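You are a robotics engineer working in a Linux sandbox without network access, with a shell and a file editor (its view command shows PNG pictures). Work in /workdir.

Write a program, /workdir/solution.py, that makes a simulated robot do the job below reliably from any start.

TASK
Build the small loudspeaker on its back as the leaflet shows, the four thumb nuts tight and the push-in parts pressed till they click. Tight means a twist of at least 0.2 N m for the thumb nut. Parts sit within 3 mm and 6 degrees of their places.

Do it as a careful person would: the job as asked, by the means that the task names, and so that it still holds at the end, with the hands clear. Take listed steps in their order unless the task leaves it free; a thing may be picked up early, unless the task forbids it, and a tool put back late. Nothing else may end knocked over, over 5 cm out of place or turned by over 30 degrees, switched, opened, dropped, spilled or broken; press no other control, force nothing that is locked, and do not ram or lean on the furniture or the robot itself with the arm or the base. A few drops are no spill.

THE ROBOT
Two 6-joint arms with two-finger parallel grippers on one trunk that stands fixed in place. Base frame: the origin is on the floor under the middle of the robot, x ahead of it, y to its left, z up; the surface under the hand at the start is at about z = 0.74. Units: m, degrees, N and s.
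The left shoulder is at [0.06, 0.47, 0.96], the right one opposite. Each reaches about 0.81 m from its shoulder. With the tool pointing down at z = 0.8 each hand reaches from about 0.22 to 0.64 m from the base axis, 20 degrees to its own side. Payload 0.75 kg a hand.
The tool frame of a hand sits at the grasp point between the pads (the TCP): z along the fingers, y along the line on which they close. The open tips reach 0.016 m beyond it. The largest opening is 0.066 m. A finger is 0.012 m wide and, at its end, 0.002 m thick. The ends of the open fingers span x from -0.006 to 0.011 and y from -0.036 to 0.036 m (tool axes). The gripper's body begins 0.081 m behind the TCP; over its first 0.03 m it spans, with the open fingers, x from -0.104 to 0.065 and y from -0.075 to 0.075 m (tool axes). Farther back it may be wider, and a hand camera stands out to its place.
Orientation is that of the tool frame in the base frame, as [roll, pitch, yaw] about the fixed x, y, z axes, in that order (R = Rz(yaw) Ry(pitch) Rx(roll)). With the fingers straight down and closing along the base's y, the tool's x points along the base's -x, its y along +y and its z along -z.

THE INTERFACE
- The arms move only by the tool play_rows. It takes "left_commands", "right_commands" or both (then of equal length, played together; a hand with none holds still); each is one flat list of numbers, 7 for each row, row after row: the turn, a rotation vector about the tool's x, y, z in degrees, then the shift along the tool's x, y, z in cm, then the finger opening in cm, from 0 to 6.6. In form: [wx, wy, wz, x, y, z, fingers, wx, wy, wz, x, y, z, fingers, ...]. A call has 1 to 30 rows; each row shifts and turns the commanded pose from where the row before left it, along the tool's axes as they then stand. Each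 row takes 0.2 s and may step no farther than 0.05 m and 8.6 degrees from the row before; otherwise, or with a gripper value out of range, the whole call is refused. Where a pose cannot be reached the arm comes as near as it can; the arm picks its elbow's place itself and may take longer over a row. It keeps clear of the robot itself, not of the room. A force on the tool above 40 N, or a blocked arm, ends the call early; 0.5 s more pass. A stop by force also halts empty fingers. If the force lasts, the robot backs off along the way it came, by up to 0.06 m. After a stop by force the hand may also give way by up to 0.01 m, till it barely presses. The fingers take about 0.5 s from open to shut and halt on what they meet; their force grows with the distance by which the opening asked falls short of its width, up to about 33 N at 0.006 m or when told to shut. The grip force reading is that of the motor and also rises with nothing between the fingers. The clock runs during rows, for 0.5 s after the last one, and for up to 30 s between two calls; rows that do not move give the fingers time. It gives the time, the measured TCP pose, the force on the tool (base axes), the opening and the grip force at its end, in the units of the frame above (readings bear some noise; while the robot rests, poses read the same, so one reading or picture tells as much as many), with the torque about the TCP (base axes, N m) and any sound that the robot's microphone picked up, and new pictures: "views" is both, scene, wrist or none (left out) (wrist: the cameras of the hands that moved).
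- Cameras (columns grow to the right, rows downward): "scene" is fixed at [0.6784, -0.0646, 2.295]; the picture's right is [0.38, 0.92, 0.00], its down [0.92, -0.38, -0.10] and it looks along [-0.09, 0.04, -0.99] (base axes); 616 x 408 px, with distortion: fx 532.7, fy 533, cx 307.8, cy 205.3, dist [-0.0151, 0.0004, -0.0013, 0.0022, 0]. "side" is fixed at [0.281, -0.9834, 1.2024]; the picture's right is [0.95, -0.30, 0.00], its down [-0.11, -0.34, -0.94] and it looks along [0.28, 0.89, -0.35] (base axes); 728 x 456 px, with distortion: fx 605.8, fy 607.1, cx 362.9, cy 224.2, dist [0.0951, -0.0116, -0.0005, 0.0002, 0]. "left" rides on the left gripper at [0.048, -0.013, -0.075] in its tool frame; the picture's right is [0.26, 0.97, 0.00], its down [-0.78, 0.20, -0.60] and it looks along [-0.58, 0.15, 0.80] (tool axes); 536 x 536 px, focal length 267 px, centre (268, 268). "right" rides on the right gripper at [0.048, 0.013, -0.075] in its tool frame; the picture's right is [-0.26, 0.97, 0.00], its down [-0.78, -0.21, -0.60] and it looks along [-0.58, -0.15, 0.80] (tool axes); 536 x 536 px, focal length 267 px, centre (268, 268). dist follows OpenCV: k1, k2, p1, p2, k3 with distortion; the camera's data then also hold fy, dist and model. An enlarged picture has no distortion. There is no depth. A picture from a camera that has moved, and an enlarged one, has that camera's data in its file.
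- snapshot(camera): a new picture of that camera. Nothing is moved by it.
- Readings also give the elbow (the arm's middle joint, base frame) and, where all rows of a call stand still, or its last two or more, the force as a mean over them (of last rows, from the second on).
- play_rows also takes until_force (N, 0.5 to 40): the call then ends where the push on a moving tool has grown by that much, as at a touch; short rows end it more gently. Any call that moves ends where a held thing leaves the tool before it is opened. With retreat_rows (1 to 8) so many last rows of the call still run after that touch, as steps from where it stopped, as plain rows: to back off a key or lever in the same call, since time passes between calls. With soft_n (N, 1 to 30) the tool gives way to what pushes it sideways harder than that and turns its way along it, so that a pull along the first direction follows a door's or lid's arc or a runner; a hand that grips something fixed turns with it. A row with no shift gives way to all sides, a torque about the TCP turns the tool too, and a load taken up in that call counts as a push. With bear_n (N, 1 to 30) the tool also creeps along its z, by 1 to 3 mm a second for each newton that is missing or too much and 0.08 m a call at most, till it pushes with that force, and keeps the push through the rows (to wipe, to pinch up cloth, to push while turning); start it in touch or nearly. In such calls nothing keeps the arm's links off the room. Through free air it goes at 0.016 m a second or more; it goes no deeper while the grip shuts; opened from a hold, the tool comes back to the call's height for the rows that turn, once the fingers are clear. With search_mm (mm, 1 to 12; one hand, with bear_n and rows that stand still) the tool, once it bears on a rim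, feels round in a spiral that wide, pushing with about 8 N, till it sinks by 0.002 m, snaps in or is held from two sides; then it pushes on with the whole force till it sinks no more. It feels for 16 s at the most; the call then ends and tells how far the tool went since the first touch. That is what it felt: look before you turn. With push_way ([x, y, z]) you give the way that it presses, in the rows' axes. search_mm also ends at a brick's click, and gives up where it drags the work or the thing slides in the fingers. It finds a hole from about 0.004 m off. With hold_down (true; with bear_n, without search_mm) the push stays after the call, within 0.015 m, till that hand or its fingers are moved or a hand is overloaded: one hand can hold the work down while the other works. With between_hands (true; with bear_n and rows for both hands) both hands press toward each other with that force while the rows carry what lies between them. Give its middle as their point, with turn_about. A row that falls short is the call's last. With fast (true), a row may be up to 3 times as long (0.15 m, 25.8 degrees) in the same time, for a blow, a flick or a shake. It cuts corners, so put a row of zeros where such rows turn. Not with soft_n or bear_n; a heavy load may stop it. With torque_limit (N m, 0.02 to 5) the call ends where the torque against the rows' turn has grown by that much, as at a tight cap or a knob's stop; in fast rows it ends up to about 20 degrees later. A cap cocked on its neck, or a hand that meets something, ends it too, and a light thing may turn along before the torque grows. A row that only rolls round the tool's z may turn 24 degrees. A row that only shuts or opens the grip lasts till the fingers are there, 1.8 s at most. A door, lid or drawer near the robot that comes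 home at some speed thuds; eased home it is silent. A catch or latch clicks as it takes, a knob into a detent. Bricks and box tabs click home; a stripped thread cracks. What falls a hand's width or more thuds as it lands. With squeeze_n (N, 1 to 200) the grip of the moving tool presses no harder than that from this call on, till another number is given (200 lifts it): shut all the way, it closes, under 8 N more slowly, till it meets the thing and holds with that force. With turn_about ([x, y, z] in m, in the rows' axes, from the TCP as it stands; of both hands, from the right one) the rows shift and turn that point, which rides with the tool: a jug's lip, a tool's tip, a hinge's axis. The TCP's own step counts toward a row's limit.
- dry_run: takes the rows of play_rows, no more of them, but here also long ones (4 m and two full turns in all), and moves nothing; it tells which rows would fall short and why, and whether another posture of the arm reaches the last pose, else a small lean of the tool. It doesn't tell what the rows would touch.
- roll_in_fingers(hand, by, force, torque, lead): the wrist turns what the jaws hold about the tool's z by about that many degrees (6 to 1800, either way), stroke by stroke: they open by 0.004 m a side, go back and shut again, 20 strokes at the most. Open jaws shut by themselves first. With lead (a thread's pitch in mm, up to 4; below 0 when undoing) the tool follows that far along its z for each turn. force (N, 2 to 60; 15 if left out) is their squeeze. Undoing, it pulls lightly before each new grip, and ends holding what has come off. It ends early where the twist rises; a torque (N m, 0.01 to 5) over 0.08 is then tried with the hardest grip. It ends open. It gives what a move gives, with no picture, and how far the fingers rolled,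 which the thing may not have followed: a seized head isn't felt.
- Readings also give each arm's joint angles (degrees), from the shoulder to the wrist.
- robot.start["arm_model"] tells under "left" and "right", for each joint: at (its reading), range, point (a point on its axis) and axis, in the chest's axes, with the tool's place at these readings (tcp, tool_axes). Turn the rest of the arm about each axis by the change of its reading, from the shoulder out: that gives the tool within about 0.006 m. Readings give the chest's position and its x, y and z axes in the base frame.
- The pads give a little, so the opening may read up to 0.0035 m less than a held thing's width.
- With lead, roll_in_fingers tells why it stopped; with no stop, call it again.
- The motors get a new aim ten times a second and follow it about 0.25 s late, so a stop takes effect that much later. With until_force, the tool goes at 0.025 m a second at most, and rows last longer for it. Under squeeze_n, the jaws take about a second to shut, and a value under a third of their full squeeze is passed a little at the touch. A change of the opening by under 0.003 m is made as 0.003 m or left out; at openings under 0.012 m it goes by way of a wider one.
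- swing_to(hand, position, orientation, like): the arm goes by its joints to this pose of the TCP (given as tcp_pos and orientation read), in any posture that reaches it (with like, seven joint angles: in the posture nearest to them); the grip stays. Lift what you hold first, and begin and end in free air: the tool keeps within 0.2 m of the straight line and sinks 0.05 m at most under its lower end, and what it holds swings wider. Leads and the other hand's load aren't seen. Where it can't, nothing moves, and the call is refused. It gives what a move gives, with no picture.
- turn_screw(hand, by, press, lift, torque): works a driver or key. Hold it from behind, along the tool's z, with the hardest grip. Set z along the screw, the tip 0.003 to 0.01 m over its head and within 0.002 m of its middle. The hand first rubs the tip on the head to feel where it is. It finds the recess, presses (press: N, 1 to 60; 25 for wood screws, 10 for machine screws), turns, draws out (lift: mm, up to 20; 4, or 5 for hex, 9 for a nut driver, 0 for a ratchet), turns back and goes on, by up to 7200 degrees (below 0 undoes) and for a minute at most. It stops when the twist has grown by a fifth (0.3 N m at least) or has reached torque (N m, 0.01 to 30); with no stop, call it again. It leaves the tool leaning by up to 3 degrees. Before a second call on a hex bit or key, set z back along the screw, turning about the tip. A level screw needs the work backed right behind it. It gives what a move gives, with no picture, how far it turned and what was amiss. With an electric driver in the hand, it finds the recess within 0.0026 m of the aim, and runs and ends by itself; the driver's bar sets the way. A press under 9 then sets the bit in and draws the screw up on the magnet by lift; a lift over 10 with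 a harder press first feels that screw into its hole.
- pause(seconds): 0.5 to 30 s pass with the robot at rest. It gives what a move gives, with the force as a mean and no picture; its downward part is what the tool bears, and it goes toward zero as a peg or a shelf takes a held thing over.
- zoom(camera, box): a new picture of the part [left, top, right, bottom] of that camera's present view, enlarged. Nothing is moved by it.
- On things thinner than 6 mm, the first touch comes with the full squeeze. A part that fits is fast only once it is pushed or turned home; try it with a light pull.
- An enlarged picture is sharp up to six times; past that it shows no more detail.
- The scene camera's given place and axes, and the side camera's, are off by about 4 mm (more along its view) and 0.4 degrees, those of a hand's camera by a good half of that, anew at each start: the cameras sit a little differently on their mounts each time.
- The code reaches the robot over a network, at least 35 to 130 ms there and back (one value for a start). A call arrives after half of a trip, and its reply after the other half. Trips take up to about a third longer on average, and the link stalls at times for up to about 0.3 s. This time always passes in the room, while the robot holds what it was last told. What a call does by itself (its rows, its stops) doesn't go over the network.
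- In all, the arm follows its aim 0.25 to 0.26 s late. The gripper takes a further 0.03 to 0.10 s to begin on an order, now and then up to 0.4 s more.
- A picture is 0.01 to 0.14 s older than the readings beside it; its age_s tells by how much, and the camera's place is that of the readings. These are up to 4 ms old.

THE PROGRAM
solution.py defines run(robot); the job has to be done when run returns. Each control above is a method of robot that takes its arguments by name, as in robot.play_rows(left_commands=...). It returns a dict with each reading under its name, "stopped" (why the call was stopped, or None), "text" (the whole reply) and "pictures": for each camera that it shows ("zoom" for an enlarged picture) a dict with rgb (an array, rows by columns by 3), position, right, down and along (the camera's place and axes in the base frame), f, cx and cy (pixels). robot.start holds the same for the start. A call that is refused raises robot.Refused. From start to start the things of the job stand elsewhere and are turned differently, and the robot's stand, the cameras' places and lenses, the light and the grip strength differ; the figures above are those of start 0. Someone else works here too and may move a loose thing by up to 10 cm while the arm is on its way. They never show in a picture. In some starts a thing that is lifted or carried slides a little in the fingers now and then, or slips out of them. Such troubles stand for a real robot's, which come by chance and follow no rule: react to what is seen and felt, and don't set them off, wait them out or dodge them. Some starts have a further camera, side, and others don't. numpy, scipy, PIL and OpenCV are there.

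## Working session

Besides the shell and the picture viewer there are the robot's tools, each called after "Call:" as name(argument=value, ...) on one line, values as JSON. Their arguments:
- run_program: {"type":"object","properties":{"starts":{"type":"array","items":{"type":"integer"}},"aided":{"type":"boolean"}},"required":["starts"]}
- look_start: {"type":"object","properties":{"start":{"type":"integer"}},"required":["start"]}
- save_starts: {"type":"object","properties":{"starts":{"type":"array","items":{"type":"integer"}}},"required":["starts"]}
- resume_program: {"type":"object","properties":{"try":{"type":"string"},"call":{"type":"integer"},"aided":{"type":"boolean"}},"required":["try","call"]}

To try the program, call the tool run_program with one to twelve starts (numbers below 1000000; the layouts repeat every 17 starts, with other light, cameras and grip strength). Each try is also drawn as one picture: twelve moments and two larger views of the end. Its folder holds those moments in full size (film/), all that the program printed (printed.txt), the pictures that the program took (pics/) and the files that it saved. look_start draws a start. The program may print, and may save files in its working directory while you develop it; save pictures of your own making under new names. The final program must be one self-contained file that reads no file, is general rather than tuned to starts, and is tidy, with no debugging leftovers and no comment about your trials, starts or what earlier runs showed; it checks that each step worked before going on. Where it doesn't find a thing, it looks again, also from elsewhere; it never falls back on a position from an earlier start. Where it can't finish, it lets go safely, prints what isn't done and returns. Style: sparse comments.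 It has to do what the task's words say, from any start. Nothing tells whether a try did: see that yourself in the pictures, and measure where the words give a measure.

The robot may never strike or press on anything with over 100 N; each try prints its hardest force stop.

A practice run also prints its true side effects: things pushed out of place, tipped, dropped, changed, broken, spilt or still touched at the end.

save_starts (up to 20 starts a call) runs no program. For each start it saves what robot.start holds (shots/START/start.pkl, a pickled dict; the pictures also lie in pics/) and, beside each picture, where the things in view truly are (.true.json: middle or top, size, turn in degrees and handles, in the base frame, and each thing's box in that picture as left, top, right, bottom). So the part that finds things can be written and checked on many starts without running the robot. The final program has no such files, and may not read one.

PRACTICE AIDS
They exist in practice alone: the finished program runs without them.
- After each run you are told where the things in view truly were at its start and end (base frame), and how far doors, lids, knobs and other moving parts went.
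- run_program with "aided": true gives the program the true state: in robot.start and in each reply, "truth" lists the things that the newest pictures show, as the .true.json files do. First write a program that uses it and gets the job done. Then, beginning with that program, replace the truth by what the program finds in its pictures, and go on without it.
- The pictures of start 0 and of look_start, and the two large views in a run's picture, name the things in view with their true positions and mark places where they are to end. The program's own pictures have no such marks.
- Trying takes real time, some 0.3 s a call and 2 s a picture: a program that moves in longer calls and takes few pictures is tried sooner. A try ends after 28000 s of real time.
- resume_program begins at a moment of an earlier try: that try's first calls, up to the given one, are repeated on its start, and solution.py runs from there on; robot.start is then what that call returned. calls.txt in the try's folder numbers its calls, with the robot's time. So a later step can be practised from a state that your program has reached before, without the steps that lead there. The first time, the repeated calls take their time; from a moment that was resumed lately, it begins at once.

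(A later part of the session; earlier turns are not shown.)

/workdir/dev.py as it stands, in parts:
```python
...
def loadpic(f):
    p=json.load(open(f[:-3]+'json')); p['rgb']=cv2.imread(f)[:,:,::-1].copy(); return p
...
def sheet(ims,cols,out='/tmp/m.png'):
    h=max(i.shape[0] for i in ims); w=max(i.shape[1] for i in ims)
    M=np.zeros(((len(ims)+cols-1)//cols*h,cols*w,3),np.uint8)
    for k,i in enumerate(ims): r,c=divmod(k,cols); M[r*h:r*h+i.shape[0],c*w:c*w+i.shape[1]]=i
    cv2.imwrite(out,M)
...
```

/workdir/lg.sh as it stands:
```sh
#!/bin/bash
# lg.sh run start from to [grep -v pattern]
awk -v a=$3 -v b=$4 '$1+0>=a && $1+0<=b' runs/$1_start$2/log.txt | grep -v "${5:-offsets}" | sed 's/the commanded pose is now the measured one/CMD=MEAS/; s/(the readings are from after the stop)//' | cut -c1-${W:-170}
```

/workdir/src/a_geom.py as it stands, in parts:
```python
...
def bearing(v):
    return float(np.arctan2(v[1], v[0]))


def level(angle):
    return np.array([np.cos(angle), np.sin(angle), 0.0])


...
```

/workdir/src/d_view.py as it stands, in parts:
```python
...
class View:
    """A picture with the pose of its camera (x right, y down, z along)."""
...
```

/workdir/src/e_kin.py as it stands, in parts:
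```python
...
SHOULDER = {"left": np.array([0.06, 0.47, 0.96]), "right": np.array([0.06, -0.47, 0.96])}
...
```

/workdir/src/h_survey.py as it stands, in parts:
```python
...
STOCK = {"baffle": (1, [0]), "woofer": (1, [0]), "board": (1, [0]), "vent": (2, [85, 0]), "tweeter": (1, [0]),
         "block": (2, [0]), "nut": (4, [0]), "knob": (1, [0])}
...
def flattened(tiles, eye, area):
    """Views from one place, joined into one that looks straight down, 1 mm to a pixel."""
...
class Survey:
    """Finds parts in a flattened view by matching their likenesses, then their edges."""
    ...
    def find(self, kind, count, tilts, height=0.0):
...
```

```bash
cd /workdir && cat dev.py | head -80; python3 -c "
import cv2
a=cv2.imread('runs/034_start105/survey_540.png'); print(a.shape)
x,y=0.774,0.46
r,c=int((0.95-x)*1000),int((0.72-y)*1000)
cv2.imwrite('/tmp/m.png',cv2.resize(a[r-110:r+110,c-150:c+150],None,fx=4,fy=4,interpolation=cv2.INTER_CUBIC))"
```

```text
import pickle,json,glob,os,sys,time
for f in sorted(glob.glob('/workdir/src/[a-z]_*.py')): exec(open(f).read())
np.set_printoptions(precision=2, suppress=True, linewidth=200)
KIND={'speaker cabinet':'cabinet','damping block':'block','speaker baffle':'baffle','crossover board':'board','thumb nut':'nut','woofer':'woofer','tweeter':'tweeter','bass vent':'vent','level knob':'knob'}
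def loadpic(f):
    p=json.load(open(f[:-3]+'json')); p['rgb']=cv2.imread(f)[:,:,::-1].copy(); return p
def truepose(t):
    k=KIND[t['name']]; c=np.array(t['centre'])
    if k=='vent' and t['tilt']>45:
        R=turn(EZ*(t['yaw']+180)*DEG)@turn(EY*t['tilt']*DEG); return pose(c-R[:,2]*.0255,R)
    return flat_pose(c[0],c[1],c[2]-t['size'][2]/2 if k=='baffle' else t['foot_top_z'][0],t['yaw']*DEG)
def draw(v,items,scale=1,crop=None):
    im=cv2.resize(v.rgb.astype(np.uint8)[:,:,::-1],None,fx=scale,fy=scale,interpolation=cv2.INTER_CUBIC).copy()
    U=[]
    for shape,T,others in items:
        P,n,st=v.edges(shape,T,others)
        if len(P)==0: continue
        uv=v.project(apply(T,P))[0]; pl,di=v.candidates(uv,n,st,3,.7); ok=((np.abs(pl)<1.2)*di).max(1)>.2
        U.append((uv+.5)*scale)
        for u,o in zip((uv+.5)*scale-.5,ok): cv2.circle(im,tuple(int(x) for x in u*16),14,(0,255,0) if o else (255,0,255),-1,cv2.LINE_AA,4)
    if crop and not U: return cv2.resize(im,(crop,crop))
    if crop and U:
        U=np.vstack(U); c=(U.min(0)+U.max(0))/2; w=np.ptp(U,axis=0).max()*.6+10
        s=crop/2/w; im=cv2.warpAffine(im,np.array([[s,0,crop/2-s*c[0]],[0,s,crop/2-s*c[1]]]),(crop,crop),flags=cv2.INTER_AREA)
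    return im
def sheet(ims,cols,out='/tmp/m.png'):
    h=max(i.shape[0] for i in ims); w=max(i.shape[1] for i in ims)
    M=np.zeros(((len(ims)+cols-1)//cols*h,cols*w,3),np.uint8)
    for k,i in enumerate(ims): r,c=divmod(k,cols); M[r*h:r*h+i.shape[0],c*w:c*w+i.shape[1]]=i
    cv2.imwrite(out,M)
def tcp(r,h): return pose(r[h+'_tcp_pos'],Rotation.from_euler('xyz',r[h+'_orientation'],degrees=True).as_matrix())
def run_views(d):
    """yield (index, camera name, picture, last reading)"""
    L=pickle.load(open(d+'/log.pkl','rb')); fs=sorted(glob.glob(d+'/pics/*.png')); last=L[0][2]
    J={f:json.load(open(f[:-3]+'json')) for f in fs}
    for i,(n,kw,r) in enumerate(L):
        if 'left_tcp_pos' in r: last=r
        for c,p in r['pictures'].items():
            for f in fs:
                if f.endswith(c+'.png') and np.allclose(J[f]['position'],p['position']) and J[f]['cx']==p['cx'] and J[f]['age_s']==p['age_s']:
                    yield i,kw.get('camera',c),f,last,L[0][2]; break
from scipy.spatial import cKDTree
def bundle(kind,views,poses,cov,iters=(5,5,4,3,2,2),fixed=(),priors=None):
    par=dict(PAR[kind]); keys=[k for k in par if k not in fixed]; par0=dict(par); priors=priors or list(poses)
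    for reach in iters:
        s=make(kind,par); S=[make(kind,{**par,k:par[k]+1e-3}) for k in keys]
        Hs=np.eye(len(keys))*.05; gs=np.array([par0[k]-par[k] for k in keys])*.05; Q=[]
        for i,v in enumerate(views):
            F=v.fit(s,priors[i],cov,start=poses[i],reach=4); T=poses[i]=F.pose; Q.append(F.quality)
            P,n,st=v.edges(s,T)
            if len(P)<8: continue
            X=apply(T,P); pl,di=v.candidates(v.project(X)[0],n,st,int(reach*v.zoom+1),.7*v.zoom**.5)
            vote=di/(1+(pl/(reach*.5*v.zoom))**2)**2; k=vote.argmax(1); rows=np.arange(len(P)); miss=pl[rows,k]; w=vote[rows,k]
            J=v.jacobian(X,T[:3,3],n); eye=apply(inv(T),v.camera[:3,3]); pit=lambda p:4.0*norm(p-eye)/v.f
            idx=cKDTree(s.outline(eye,pit)[0]).query(P)[1]; N0=len(s.outline(eye,pit)[0])
            K=[]
            for s2 in S:
                O=s2.outline(eye,pit)[0]; dP=(O[idx] if len(O)==N0 else O[cKDTree(O).query(P)[1]])-P
                dP[np.linalg.norm(dP,axis=1)>5e-6]=0
                K.append(((dP/1e-3)@T[:3,:3].T*J[:,:3]).sum(1))
            K=np.array(K).T; A=(J.T*w)@J+np.linalg.inv(cov); B=(J.T*w)@K; Ai=np.linalg.inv(A)
            Hs+=(K.T*w)@K-B.T@Ai@B; gs+=K.T@(w*miss)-B.T@Ai@(J.T@(w*miss))
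        d=np.linalg.solve(Hs,gs)
        for k,x in zip(keys,d): par[k]+=np.clip(x,-2,2)
    print(kind,'q',round(np.mean(Q),2),', '.join(f'{k}={par[k]:.2f}' for k in par))
    return par
View.zoom=1
def rect(v,T,z,x0,x1,y0,y1,k=5,grid=10):
    X,Y=np.meshgrid(np.arange(x0,x1,1/k),np.arange(y1,y0,-1/k))
    uv=v.project(apply(T,np.stack([X,Y,0*X+z],-1)*MM))[0].astype(np.float32)
    im=cv2.remap(v.rgb.astype(np.uint8)[:,:,::-1],uv,None,cv2.INTER_CUBIC)
    return im
def gridon(im,x0,x1,y0,y1,k,grid=10):
    for x in range(int(np.ceil(x0/grid))*grid,int(x1),grid):
        for y in range(int(np.ceil(y0/grid))*grid,int(y1),grid): cv2.circle(im,(int((x-x0)*k),int((y1-y)*k)),1,(255,255,0),-1)
        cv2.putText(im,str(x),(int((x-x0)*k)-10,10),0,.35,(255,255,255))
    for y in range(int(np.ceil(y0/grid))*grid,int(y1),grid): cv2.putText(im,str(y),(0,int((y1-y)*k)+4),0,.35,(255,255,255))
    return im
def scene_view(p):
    if 'dist' in p:
(780, 1480, 3)
```

View /tmp/m.png

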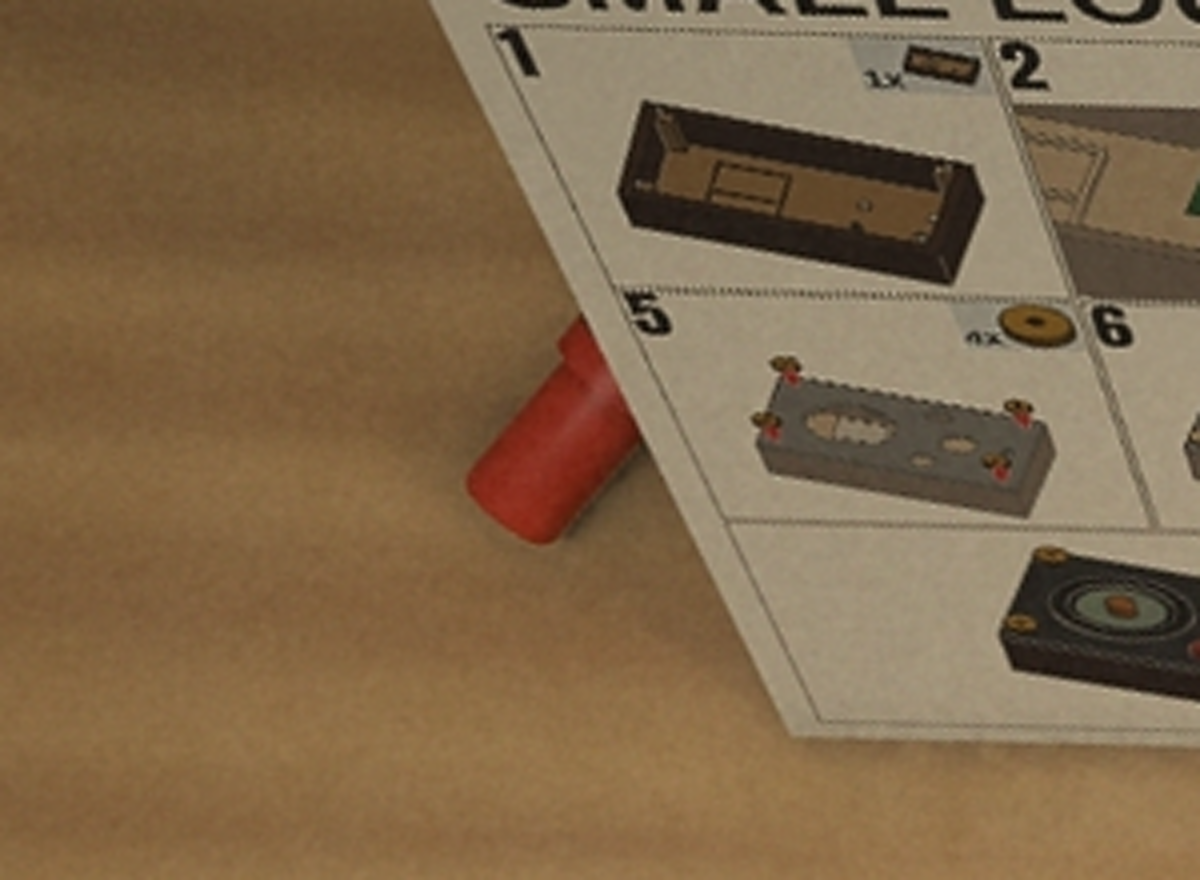

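```bash
cd /workdir && sed -n 80,140p dev.py; cat crop.py; sed -n 555,580p runs/034_start105/calls.txt | cut -c1-150; ls runs/034_start105/pics | tail -30 | head -8; cat src/d_view.py
```

```text
    if 'dist' in p:
        K=np.array([[p['f'],0,p['cx']-.5],[0,p['fy'],p['cy']-.5],[0,0,1]]); K2=K.copy(); K2[1,1]=p['f']
        p=dict(p,rgb=cv2.undistort(p['rgb'],K,np.array(p['dist'],float),None,K2))
    return View(p)

class FakeRobot:
    def __init__(s,n): s.start=pickle.load(open(f'/workdir/shots/{n}/start.pkl','rb'))
def true_parts(n):
    th={}
    for f in glob.glob(f'/workdir/shots/{n}/pics/*.true.json'):
        for t in json.load(open(f))['things']: th[(t['name'],tuple(t['centre']))]=t
    return [Part(KIND[t['name']],truepose(t)) for t in th.values() if t['name'] in KIND]
COL={'cabinet':(0,60,130),'baffle':(60,60,60),'block':(150,150,150),'board':(0,150,0),'nut':(0,190,230),'woofer':(0,0,0),'tweeter':(200,0,0),'vent':(0,0,255),'knob':(255,0,255)}
def plan_picture(parts,lines=(),k=400,label=''):
    im=np.full((int(.75*k),int(1.3*k),3),255,np.uint8); P=lambda p:(int((.65-p[1])*k),int((.9-p[0])*k))
    for h in HANDS: cv2.circle(im,P(SHOULDER[h]),int(.57*k),(0,200,0),1)
    for p in parts:
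        cv2.polylines(im,[np.array([P(x) for x in outline_of(apply(p.pose,p.cloud))])],True,COL[p.kind],2)
        if p.kind in('cabinet','baffle'): cv2.circle(im,P(apply(p.pose,[-.05,0,0])),int(.045*k),COL[p.kind],1)
    for pts,c in lines: cv2.polylines(im,[np.array([P(x) for x in pts])],len(pts)>2,c,1)
    cv2.putText(im,label,(5,20),0,.6,(0,0,0),2); return im
def survey_view(d,c):
    F=[f for f in pickle.load(open(d+'/fits.pkl','rb')) if f['call']==c and f['gap'] is None][0]; eye=F['camera'][:3,3]; centre=(AREA[1]-eye[:2])[::-1]/MM
    return View(dict(rgb=cv2.imread(f'{d}/survey_{c}.png')[:,:,::-1],f=(eye[2]-TABLE)/MM,cx=centre[0],cy=centre[1]),F['camera']),F
"""crop.py rundir cols size call[:raw] ...: crops round the fitted non-anchor part, raw beside overlay"""
exec(open('/workdir/dev.py').read())
log_fit=lambda *a:None
def getfit(d,c,k=0):
    F=[f for f in pickle.load(open(d+'/fits.pkl','rb')) if f['call']==c][k]
    fn=[f for f in glob.glob(d+'/pics/*.json') if 'true' not in f and (lambda j:np.allclose(j['position'],F['key'][0]) and j['age_s']==F['key'][1] and j['cx']==F['key'][2])(json.load(open(f)))][-1][:-4]+'png'
    v=View(loadpic(fn),F['camera'])
    if F['gap'] is not None: v.fingers=[(fingers_shape(F['gap']),F['tool'])]
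    return v,F
if __name__=='__main__':
    d=sys.argv[1]; ims=[]; size=int(sys.argv[3])
    for a in sys.argv[4:]:
        c,k=(a+':0').split(':')[:2]; v,F=getfit(d,int(c),int(k)); sh=SHAPES[F['kind']]
        uv=np.clip(v.project(apply(F["pose"],CLOUDS[F["kind"]]))[0],0,v.size); c0=(uv.min(0)+uv.max(0))/2; w=min(np.ptp(uv,axis=0).max()*.7,268); s=size/2/w
        im=cv2.warpAffine((255*(v.rgb[:,:,::-1]/255)**.7).astype(np.uint8),np.array([[s,0,size/2-s*c0[0]],[0,s,size/2-s*c0[1]]]),(size,size),flags=cv2.INTER_CUBIC); ims.append(im.copy())
        P,nn,st=v.edges(sh,F['pose'],[(SHAPES[k],T) for k,T in F['others']]); u=v.project(apply(F['pose'],P))[0]; pl,di=v.candidates(u,nn,st,3,.7); ok=((np.abs(pl)<1.2)*di).max(1)>.2
        for p,o in zip((u-c0)*s+size/2,ok): cv2.circle(im,tuple(int(x) for x in p*16),20,(0,255,0) if o else (255,0,255),-1,cv2.LINE_AA,4)
        ims.append(im)
    sheet(ims,int(sys.argv[2]))
555 988.2 s swing_to
556 988.2 s snapshot
557 990.6 s swing_to
558 990.7 s snapshot
559 993.2 s swing_to
560 993.3 s snapshot
561 995.7 s swing_to
562 995.8 s snapshot
563 998.3 s swing_to
564 998.4 s snapshot
565 1001.7 s swing_to
566 1003.1 s swing_to
567 1003.1 s snapshot
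568 1005.5 s swing_to
569 1005.6 s snapshot
570 1008.0 s swing_to
571 1008.0 s snapshot
572 1010.5 s swing_to
573 1010.6 s snapshot
574 1013.0 s swing_to
575 1013.1 s snapshot
576 1015.7 s swing_to
577 1015.8 s snapshot
578 1018.1 s play_rows
579 1019.3 s play_rows
580 1022.1 s swing_to
800_zoom.json
800_zoom.png
801_zoom.json
801_zoom.png
803_left.json
803_left.png
805_left.json
805_left.png

# ---------------------------------------------------------------- seeing

class View:
    """A picture with the pose of its camera (x right, y down, z along)."""

    def __init__(self, picture, camera=None):
        self.rgb = picture["rgb"].astype(np.float32)
        self.f, self.centre = float(picture["f"]), np.array([picture["cx"], picture["cy"]]) - 0.5
        self.size = np.array(self.rgb.shape[1::-1])
        self.camera = camera_pose(picture) if camera is None else camera
        self.arm, self.fingers = None, []
        self.key = picture.get('position'), picture.get('age_s'), picture['cx']  #D

    def project(self, X):
        q = (np.asarray(X) - self.camera[:3, 3]) @ self.camera[:3, :3]
        return q[..., :2] / np.maximum(q[..., 2:], 1e-3) * self.f + self.centre, q[..., 2]

    def rays(self, uv):
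        return np.c_[(uv - self.centre) / self.f, np.ones(len(uv))] @ self.camera[:3, :3].T

    def on_plane(self, uv, z):
        rays = self.rays(np.reshape(uv, (-1, 2)))
        return self.camera[:3, 3] + rays * (z - self.camera[2, 3]) / np.minimum(rays[:, 2:], -1e-3)

    def inside(self, uv, margin=3):
        return ((uv > margin) & (uv < self.size - 1 - margin)).all(-1)

    def render(self, uv, bodies):
        """Depth, expected colour and index of the body (-1: none) seen at these pixels."""
        rays = self.rays(uv)
        depth, colour, owner = np.full(len(uv), np.inf), np.tile(np.float64(WOOD), (len(uv), 1)), np.full(len(uv), -1)
        for k, (shape, T) in enumerate(bodies):
            d, c, n = shape.cast(apply(inv(T), self.camera[:3, 3]), rays @ T[:3, :3])
            hit = d < depth
            depth[hit], owner[hit] = d[hit], k
            colour[hit] = c[hit] * (0.6 + 0.4 * np.clip(n[hit] @ T[2, :3], 0, 1))[:, None]
        depth[(owner < 0) & (self.on_plane(uv, TABLE)[:, 0] < STAND[0])] = 0  # edges against the stand don't count
        return depth, colour, owner

    def edges(self, shape, T, others=(), pitch=4.0):
        """The visible edges of a shape: points in its frame, normals in the picture, expected colour steps."""
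        eye = apply(inv(T), self.camera[:3, 3])
        P, tangent = shape.outline(eye, lambda p: pitch * norm(p - eye) / self.f)
        uv, z = self.project(apply(T, P))
        along = self.project(apply(T, P + 1e-4 * tangent))[0] - uv
        keep = self.inside(uv) & (z > 0.02) & (np.linalg.norm(along, axis=1) * z / self.f > 2e-5)
        P, uv, z, normal = P[keep], uv[keep], z[keep], unit(along[keep])[:, ::-1] * (1, -1)
        probes = np.vstack([uv + k * normal for k in (-0.15, 0.15, -1.2, 1.2)])
        depth, colour, owner = (a.reshape(4, len(P), *a.shape[1:])
                                for a in self.render(probes, [(shape, T), *others, *self.fingers]))
        slack = np.maximum(1.5 * MM, 2.5 * z / self.f)
        close, far = colour[1] - colour[0], colour[3] - colour[2]
        strength = np.linalg.norm(far, axis=1) / np.linalg.norm(colour[2] + colour[3], axis=1) * 2
        keep = ((depth[:2].min(0) > z - slack) & (owner[:2] == 0).any(0) & (strength > 0.15)
                & ((owner[2:] <= 0) | (depth[2:] > z - slack)).all(0) & ((close * far).sum(1) > 0.3 * (far * far).sum(1)))
        # Foam and bright metal may be darker or lighter than anything but black, the baffle than anything but wood.
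        known = (colour[2:].max(2).min(0) < 60) | all(shape is not SHAPES[kind] for kind in ("block", "nut", "tweeter"))
        known &= (colour[2:].max((0, 2)) > 100) | (shape is not SHAPES["baffle"])
        return P[keep], normal[keep], (unit(far) * known[:, None])[keep]

    def response(self, uv, normal, step, reach, blur):
        """How well the picture matches the expected colour steps, along each normal."""
        s = np.arange(-reach - 1.0, reach + 1.1, 0.5)
        image = cv2.GaussianBlur(self.rgb, (0, 0), blur)
        profile = 0
        for side in (-1.2, 0, 1.2):
            at = (uv + side * normal[:, ::-1] * (1, -1))[:, None] + s[:, None] * normal[:, None]
            profile = profile + cv2.remap(image, at.astype(np.float32), None, cv2.INTER_LINEAR,
                                          borderMode=cv2.BORDER_REPLICATE) / 3
        change = profile[:, 4:] - profile[:, :-4]
        size = np.linalg.norm(change, axis=2)
        agree = np.where(step.any(1)[:, None], np.einsum("nsc,nc->ns", change, step) / (size + 1e-6), 0.7)
        mean = unit(profile[:, 4:] + profile[:, :-4])
        hue = np.linalg.norm(change - mean * (change * mean).sum(2, keepdims=True), axis=2)
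        return s[2:-2], size * np.clip(agree + 0.1, 0, 1) + hue, np.linalg.norm(profile[:, 2:-2], axis=2)

    def candidates(self, uv, normal, step, reach, blur):
        """For each edge point the few best places along its normal, and how distinct they are (0 to 1)."""
        s, score, bright = self.response(uv, normal, step, reach, blur)
        a, b, c = score[:, :-2], score[:, 1:-1], score[:, 2:]
        peak = np.where((b >= a) & (b > c), b / (bright[:, 1:-1] * 0.06 + 6) * max(1, blur), 0)
        rows, best = np.arange(len(uv))[:, None], np.argsort(-peak, axis=1)[:, :4]
        fine = 0.25 * (a - c) / np.minimum(a - 2 * b + c, -1e-6)
        peak = peak[rows, best]
        return (s[1:-1] + np.clip(fine, -0.25, 0.25))[rows, best], np.clip(peak - 0.45, 0, None) / (peak + 0.3)

    def jacobian(self, X, origin, normal):
        """Change of the edges' places along their normals with a nudge of the body."""
        q = (X - self.camera[:3, 3]) @ self.camera[:3, :3]
        g = (np.c_[normal, -(normal * q[:, :2]).sum(1) / q[:, 2]] * self.f / q[:, 2:]) @ self.camera[:3, :3].T
        return np.c_[g, np.cross(X - origin, g)]

    def coarse(self, shape, T, others, reach):
        """Slides a shape across the picture, by up to reach pixels, to where its edges match best."""
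        P, normal, step = self.edges(shape, T, others)
        if len(P) < 8:
            return T, 0.0
        pick = np.linspace(0, len(P) - 1, min(len(P), 150)).astype(int)
        (uv, z), normal, step = self.project(apply(T, P[pick])), normal[pick], step[pick]
        grid = float(np.clip(np.ptp(uv, axis=0).max() / 45, 1, 4))
        image = cv2.GaussianBlur(self.rgb, (0, 0), 0.8 * grid)
        scale = (np.linalg.norm(image, axis=2, keepdims=True) * 0.06 + 6) / grid * 4
        gx, gy = (cv2.Sobel(image, -1, dx, 1 - dx) / scale for dx in (1, 0))
        s = np.arange(-(reach // grid), reach // grid + 1) * grid
        shifts = np.stack(np.meshgrid(s, s), -1).reshape(-1, 2)
        shifts = shifts[np.linalg.norm(shifts, axis=1) <= reach]
        at = (uv[None] + shifts[:, None]).astype(np.float32)
        known = step.any(1)
        step = np.where(known[:, None], step, (0.8, 0.5, 0.2))
        ax, ay = ((cv2.remap(g, at, None, cv2.INTER_LINEAR) * step).sum(2) for g in (gx, gy))
        across = ax * normal[:, 0] + ay * normal[:, 1]
        across = np.where(known, across, np.abs(across))
        score = (np.clip(across, 0, None) ** 3 / (np.hypot(ax, ay) ** 3 + 0.8 * np.hypot(ax, ay) ** 2 + 0.05)).mean(1)
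        k = np.argmax(score * (1 - 0.15 * (shifts ** 2).sum(1) / reach ** 2))
        return shifted(T, self.camera[:3, :2] @ shifts[k] * np.median(z) / self.f), float(score[k])

    def fit(self, shape, prior, cov, others=(), start=None, reach=8):
        """Fits a shape's edges to the picture, given a prior pose and its covariance."""
        T = prior if start is None else start
        firm = np.linalg.inv(cov)
        for reach in [r for r in (16, 8, 4) if r <= reach] + [2.5, 2]:
            P, normal, step = self.edges(shape, T, others)
            if len(P) < 8:
                return Fit(prior, np.zeros((6, 6)), 0.0, 0)
            seen = self.project(apply(T, P))[0]
            places, distinct = self.candidates(seen, normal, step, int(reach + 1), max(0.7, reach / 8))
            for width in np.geomspace(reach * 0.7, max(reach * 0.25, 0.7), 5):
                X = apply(T, P)
                miss = places - ((self.project(X)[0] - seen) * normal).sum(1)[:, None]
                vote = distinct / (1 + (miss / width) ** 2) ** 2
                rows, k = np.arange(len(P)), vote.argmax(1)
                miss, J = miss[rows, k], self.jacobian(X, T[:3, 3], normal)
                weight = vote[rows, k] / (width ** 2 + len(P) / 150)
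                info = (J.T * weight) @ J
                T = nudged(T, np.linalg.solve(info + firm, J.T @ (weight * miss) - firm @ offset(T, prior)))
        good = np.clip(2.5 * distinct, 0, 1) * (np.abs(places - (places[rows, k] - miss)[:, None]) < 1.2)
        return Fit(T, info, float(good.max(1).mean()), len(P))

    def find(self, shape, prior, cov, others=(), least=0.6):
        """Like fit, but searches as widely as the covariance asks."""
        reach = 3 * np.sqrt(np.linalg.eigvalsh(cov[:3, :3])[-1]) * self.f / norm(prior[:3, 3] - self.camera[:3, 3])
        fit = self.fit(shape, prior, cov, others) if reach < 12 else Fit(prior, None, 0.0, 0)
        if fit.quality < max(least, 0.8):
            twist, size = min(np.sqrt(cov[5, 5]), 15 * DEG), np.abs(shape.boxes)[:, :6].max() if shape.boxes else 0.03
            steps = int(twist * max(size, 0.06) / 0.0035 + 0.6) if shape.boxes or prior[2, 2] < 0.9 else 0
            starts = [self.coarse(shape, nudged(prior, np.r_[0, 0, 0, 0, 0, a]), others, np.clip(reach, 15, 90))
                      for a in np.linspace(-2 * twist, 2 * twist, 2 * steps + 1) * (steps > 0)]
            for start, _ in sorted(starts, key=lambda s: -s[1])[:2]:
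                fit = max(fit, self.fit(shape, prior, cov, others, start), key=lambda f: f.quality)
        log_fit(self, shape, prior, fit, others)  #D
        return fit


class Fit:
    def __init__(self, T, info, quality, count):
        self.pose, self.info, self.quality, self.count = T, info, quality, count


def camera_pose(picture):
    axes = np.array([picture["right"], picture["down"], picture["along"]], float).T
    return pose(picture["position"], Rotation.from_matrix(axes).as_matrix())
```

```bash
cd /workdir && ls runs/034_start105/pics/*.png | tail -45 | xargs -n1 basename | tr '\n' ' '; cat > t47.py <<'EOF'
exec(open('/workdir/dev.py').read())
log_fit=lambda *a:None
L=[]; log=lambda *a:L.append(a)
fs=sorted(glob.glob('runs/034_start105/pics/*left.png'))[-7:]
ims=[]
for f in fs:
    v=View(loadpic(f)); eye=v.camera[:3,3]; mid=eye+level(bearing(eye-SHOULDER['left']))*.18
    fl=flattened([v],eye,mid[:2]+[[-.2],[.2]]); out=[]
    for kind in ('vent','knob','nut','block','tweeter','board'):
        s=Survey(fl); L.clear(); r=s.find(kind,1,STOCK[kind][1]); c=max([(max(l[3]),l[2]) for l in L if l[0]=='cand'],key=lambda x:x[0],default=(0,0))
        out.append('%s %.2f %s'%(kind,c[0],c[1] if r else ''))
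    print(f[-13:],eye,out); ims.append(np.uint8(fl.rgb[:,:,::-1]))
ims.append(cv2.resize(np.uint8(v.rgb[:,:,::-1]),(400,400)))
sheet(ims,4)
EOF
python3 t47.py
```

```text
749_right.png 753_zoom.png 754_zoom.png 755_zoom.png 756_zoom.png 757_zoom.png 758_zoom.png 759_zoom.png 760_zoom.png 761_zoom.png 763_left.png 766_left.png 768_left.png 770_left.png 772_left.png 774_left.png 776_left.png 779_right.png 781_right.png 783_right.png 785_right.png 787_right.png 789_right.png 793_zoom.png 794_zoom.png 795_zoom.png 796_zoom.png 797_zoom.png 798_zoom.png 799_zoom.png 800_zoom.png 801_zoom.png 803_left.png 805_left.png 807_left.png 810_left.png 812_left.png 814_left.png 816_left.png 819_right.png 821_right.png 823_right.png 825_right.png 827_right.png 829_right.png /803_left.png [0.31 0.07 0.98] ['vent 0.49 ', 'knob 0.00 ', 'nut 0.72 ', 'block 0.00 ', 'tweeter 0.00 ', 'board 0.00 ']
/805_left.png [0.19 0.23 1.07] ['vent 0.52 ', 'knob 0.45 ', 'nut 0.51 ', 'block 0.00 ', 'tweeter 0.48 ', 'board 0.56 ']
/807_left.png [0.28 0.08 1.07] ['vent 0.55 ', 'knob 0.00 ', 'nut 0.76 ', 'block 0.49 ', 'tweeter 0.00 ', 'board 0.48 ']
/810_left.png [0.3  0.34 1.07] ['vent 0.49 ', 'knob 0.38 ', 'nut 0.00 ', 'block 0.00 ', 'tweeter 0.00 ', 'board 0.00 ']
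/812_left.png [0.46 0.27 1.07] ['vent 0.48 ', 'knob 0.58 ', 'nut 0.00 ', 'block 0.00 ', 'tweeter 0.00 ', 'board 0.00 ']
/814_left.png [0.33 0.5  1.07] ['vent 0.49 ', 'knob 0.49 ', 'nut 0.00 ', 'block 0.00 ', 'tweeter 0.00 ', 'board 0.41 ']
/816_left.png [0.5  0.54 1.07] ['vent 0.43 ', 'knob 0.56 ', 'nut 0.00 ', 'block 0.00 ', 'tweeter 0.00 ', 'board 0.42 ']
```

View /tmp/m.png

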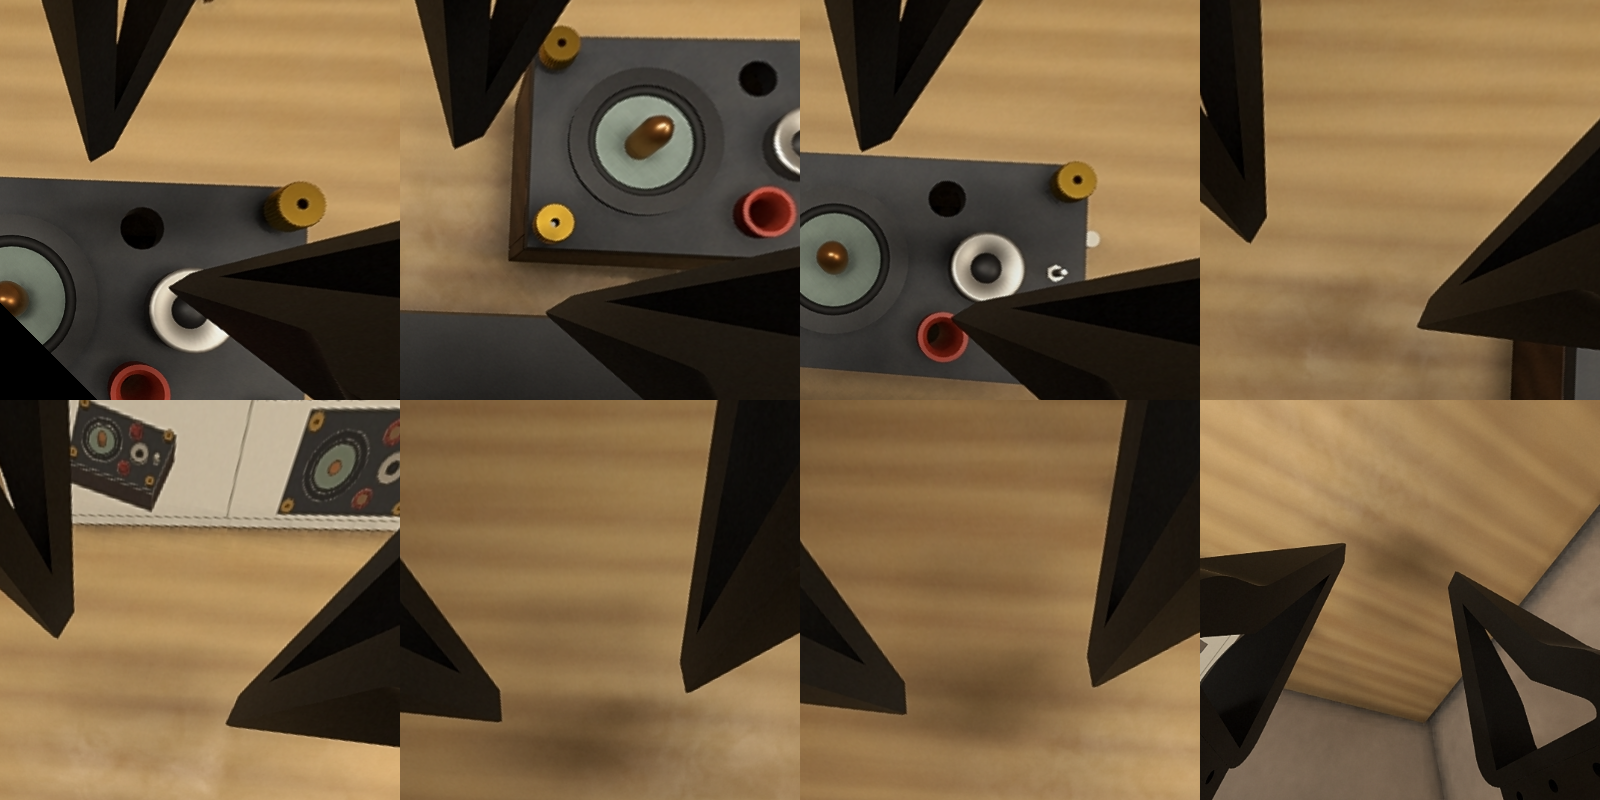

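```bash
cd /workdir && grep -h "stopped in\|stopped:" runs/034*/log.txt | cut -c1-260 | head; W=230 ./lg.sh 034 107 176 196 "offsets\|cand\|TRUTH\|fit" | sed 's/stops so far.*N//'; W=230 ./lg.sh 034 107 272 277 "offsets\|cand\|TRUTH\|fit"| sed 's/stops so far.*N//'
```

```text
309 call l 476.6 [230.8 164.7 846.8] 24.0 [1.6, -1.2, 1.3] -0.14 39.8 stopped in row 8 (left hand): the torque grew by the amount asked; the commanded pose is now the measured one
313 call l 483.1 [230.6 164.5 846.5] 24.0 [1.2, -3.2, 0.4] -0.32 35.8 stopped in row 10 (left hand): the torque grew by the amount asked; the commanded pose is now the measured one
355 call r 585.3 [360.  -67.7 841. ] 24.0 [3.0, 5.3, 2.2] -0.27 -37.8 stopped in row 9 (right hand): the torque grew by the amount asked; the commanded pose is now the measured one
359 call r 589.7 [359.1 -67.1 840.7] 25.6 [-0.7, 1.1, 0.0] -0.14 -66.5 stopped in row 4 (right hand): the torque grew by the amount asked; the commanded pose is now the measured one
416 call l 720.4 [358.4 160.9 847.5] 24.0 [-3.1, 3.5, 0.3] -0.21 46.8 stopped in row 7 (left hand): the torque grew by the amount asked; the commanded pose is now the measured one
420 call l 727.0 [358.4 160.8 847.8] 24.0 [-3.0, 3.4, 0.0] -0.27 43.3 stopped in row 8 (left hand): the torque grew by the amount asked; the commanded pose is now the measured one
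463 call r 830.6 [232.  -69.9 840.1] 24.1 [-2.3, -4.9, -1.2] -0.21 -37.1 stopped in row 9 (right hand): the torque grew by the amount asked; the commanded pose is now the measured one
467 call r 835.2 [231.  -70.1 840.3] 25.3 [-0.7, -1.6, -1.6] -0.02 -66.4 stopped in row 4 (right hand): the torque grew by the amount asked; the commanded pose is now the measured one
514 call l 905.7 [497.4 247.7 850. ] 0.0 [4.5, -2.8, 2.5] -0.01 26.1 stopped in row 5 (left hand): the held thing left the tool; the commanded pose is now the measured one
219 call r 308.8 [ 515.6 -288.8  767.1] 44.3 [-1.1, -0.2, 3.9] -0.1 64.9 stops so far: 1, the hardest at 40 N stopped in row 5 (right hand): the force on the tool passed its limit at 40 N (the readings are from after the stop); the commanded pose is now the me
176 call r 252.8 [ 654.1 -402.2  764.3] 43.1 [-27.1, -1.3, 4.2] -0.07 99.7
176 GRIP baffle gap 43.1 width 44.2
177 call r 254.9 [ 626.6 -405.8  763.3] 43.1 [26.2, 1.3, -6.2] 0.01 98.1
178 call r 256.3 [ 628.3 -406.1  801.4] 43.1 [0.8, -0.3, -10.2] -0.05 98.6
178 rise [1.8 -0.4 5.1] [-0.0 -0.8 0.0]
179 hold baffle [  3.  -17.2  11.8] [ 0.009  0.001 -1.   ]
180 call r 258.4 [ 629.3 -406.   845.5] 43.1 [-0.4, 0.1, -11.0] -0.01 99.2
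180 rise [1.1 -0.0 4.9] [-0.0 -0.7 0.2]
181 call r 261.0 [469.7 -95.8 825.6] 44.2 [-13.8, -14.3, -5.3] -0.03 -31.7  ; CMD=MEAS
181 SWING STOPPED
182 call r 266.3 [300.9  32.7 887.1] 44.1 [11.8, 25.3, -3.3] -0.06 -112.5 
183 SLID [-0.5 -0.8 -3.3] [-7.4 8.8 -1.2]
183 hold baffle [  2.4 -16.4  15.7] [ 0.157 -0.134 -0.978]
183 MISS baffle [4.9 -0.8 31.0] [-8.6 8.3 -2.1]
184 call r 271.9 [300.1  37.3 880.6] 44.1 [1.4, 3.7, 2.4] -0.02 -109.2 
184 descend miss [5.5 6.9 27.6] [2.5 -1.7 -0.3] lead [-0.1  1.7  1.5  0.6 -0.9 -0.5]
185 hold baffle [  2.5 -16.4  15.7] [ 0.155 -0.132 -0.979]
185 MISS baffle [6.0 7.4 28.6] [2.6 -1.8 -0.3]
186 call r 276.2 [294.7  30.4 853. ] 44.1 [-0.3, 0.5, 2.1] -0.07 -109.9 
186 descend miss [0.1 -0.1 -0.0] [-0.0 0.1 -0.0] lead [-0.   1.7  1.5  0.5 -0.9 -0.5]
187 hold baffle [  2.5 -16.4  15.8] [ 0.155 -0.133 -0.979]
187 MISS baffle [0.2 -0.0 -0.1] [-0.1 0.1 -0.1]
188 call r 278.6 [296.   31.8 846.3] 44.1 [3.4, 9.1, 14.0] -0.13 -109.7 
188 FED baffle 20.339 limit 15.5
189 call r 279.6 [296.   31.8 846.2] 44.1 [2.3, 7.5, 15.9] -0.14 -109.7 
190 call r 284.6 [297.2  32.9 845.8] 44.1 [-2.6, -3.4, 7.8] 0.13 -110.0 
190 WIGGLED baffle 20.097
191 call r 285.6 [297.2  32.9 845.8] 44.1 [0.9, 1.1, 10.0] 0.06 -109.9 
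192 call r 290.6 [298.5  33.2 844.7] 44.0 [-3.5, -8.3, 5.6] 0.2 -109.6 
192 WIGGLED baffle 19.09
192 AGAIN
193 call r 292.3 [303.2  38.9 896.8] 44.0 [-0.5, -0.5, -10.0] 0.02 -109.6 
193 rise [4.8 5.7 24.2] [2.3 -1.5 -0.3]
194 call r 293.2 [295.3  28.5 893.1] 44.0 [-7.5, -17.8, -4.2] 0.0 -110.4 
195 hold baffle [  2.4 -16.5  13.8] [ 0.158 -0.147 -0.976]
195 MISS baffle [0.5 -2.2 42.1] [-0.8 0.0 -0.4]
196 call r 297.3 [291.1  29.3 843.9] 43.8 [1.1, 5.7, 18.0] -0.12 -110.7 
196 descend miss [-4.0 -1.2 -7.1] [-0.7 0.9 0.4] lead [-0.2  1.1  1.3 -0.2 -1.1  0.1]
272 call r 446.2 [ 626.7 -409.6  802.9] 43.1 [-0.8, 1.2, -11.1] -0.06 100.1 
272 rise [2.4 0.1 5.1] [0.2 -0.6 0.1]
273 hold baffle [  3.4 -17.3  13.4] [ 0.006  0.005 -1.   ]
274 call r 448.3 [ 629.  -409.3  846.4] 43.1 [4.4, 0.0, -9.0] 0.0 100.8 
274 rise [2.4 0.2 5.4] [-0.0 -0.7 0.0]
275 call r 451.0 [442.6 -74.8 853.5] 43.1 [-15.8, -20.9, -3.7] -0.03 -46.0  ; CMD=MEAS
275 SWING STOPPED
276 call r 454.9 [300.4  22.6 880.2] 43.1 [11.6, 25.0, -2.4] -0.05 -114.7 
277 hold baffle [  3.4 -17.3  13.5] [ 0.006  0.007 -1.   ]
277 MISS baffle [6.8 -0.8 25.5] [-1.6 -0.1 -1.6]
```

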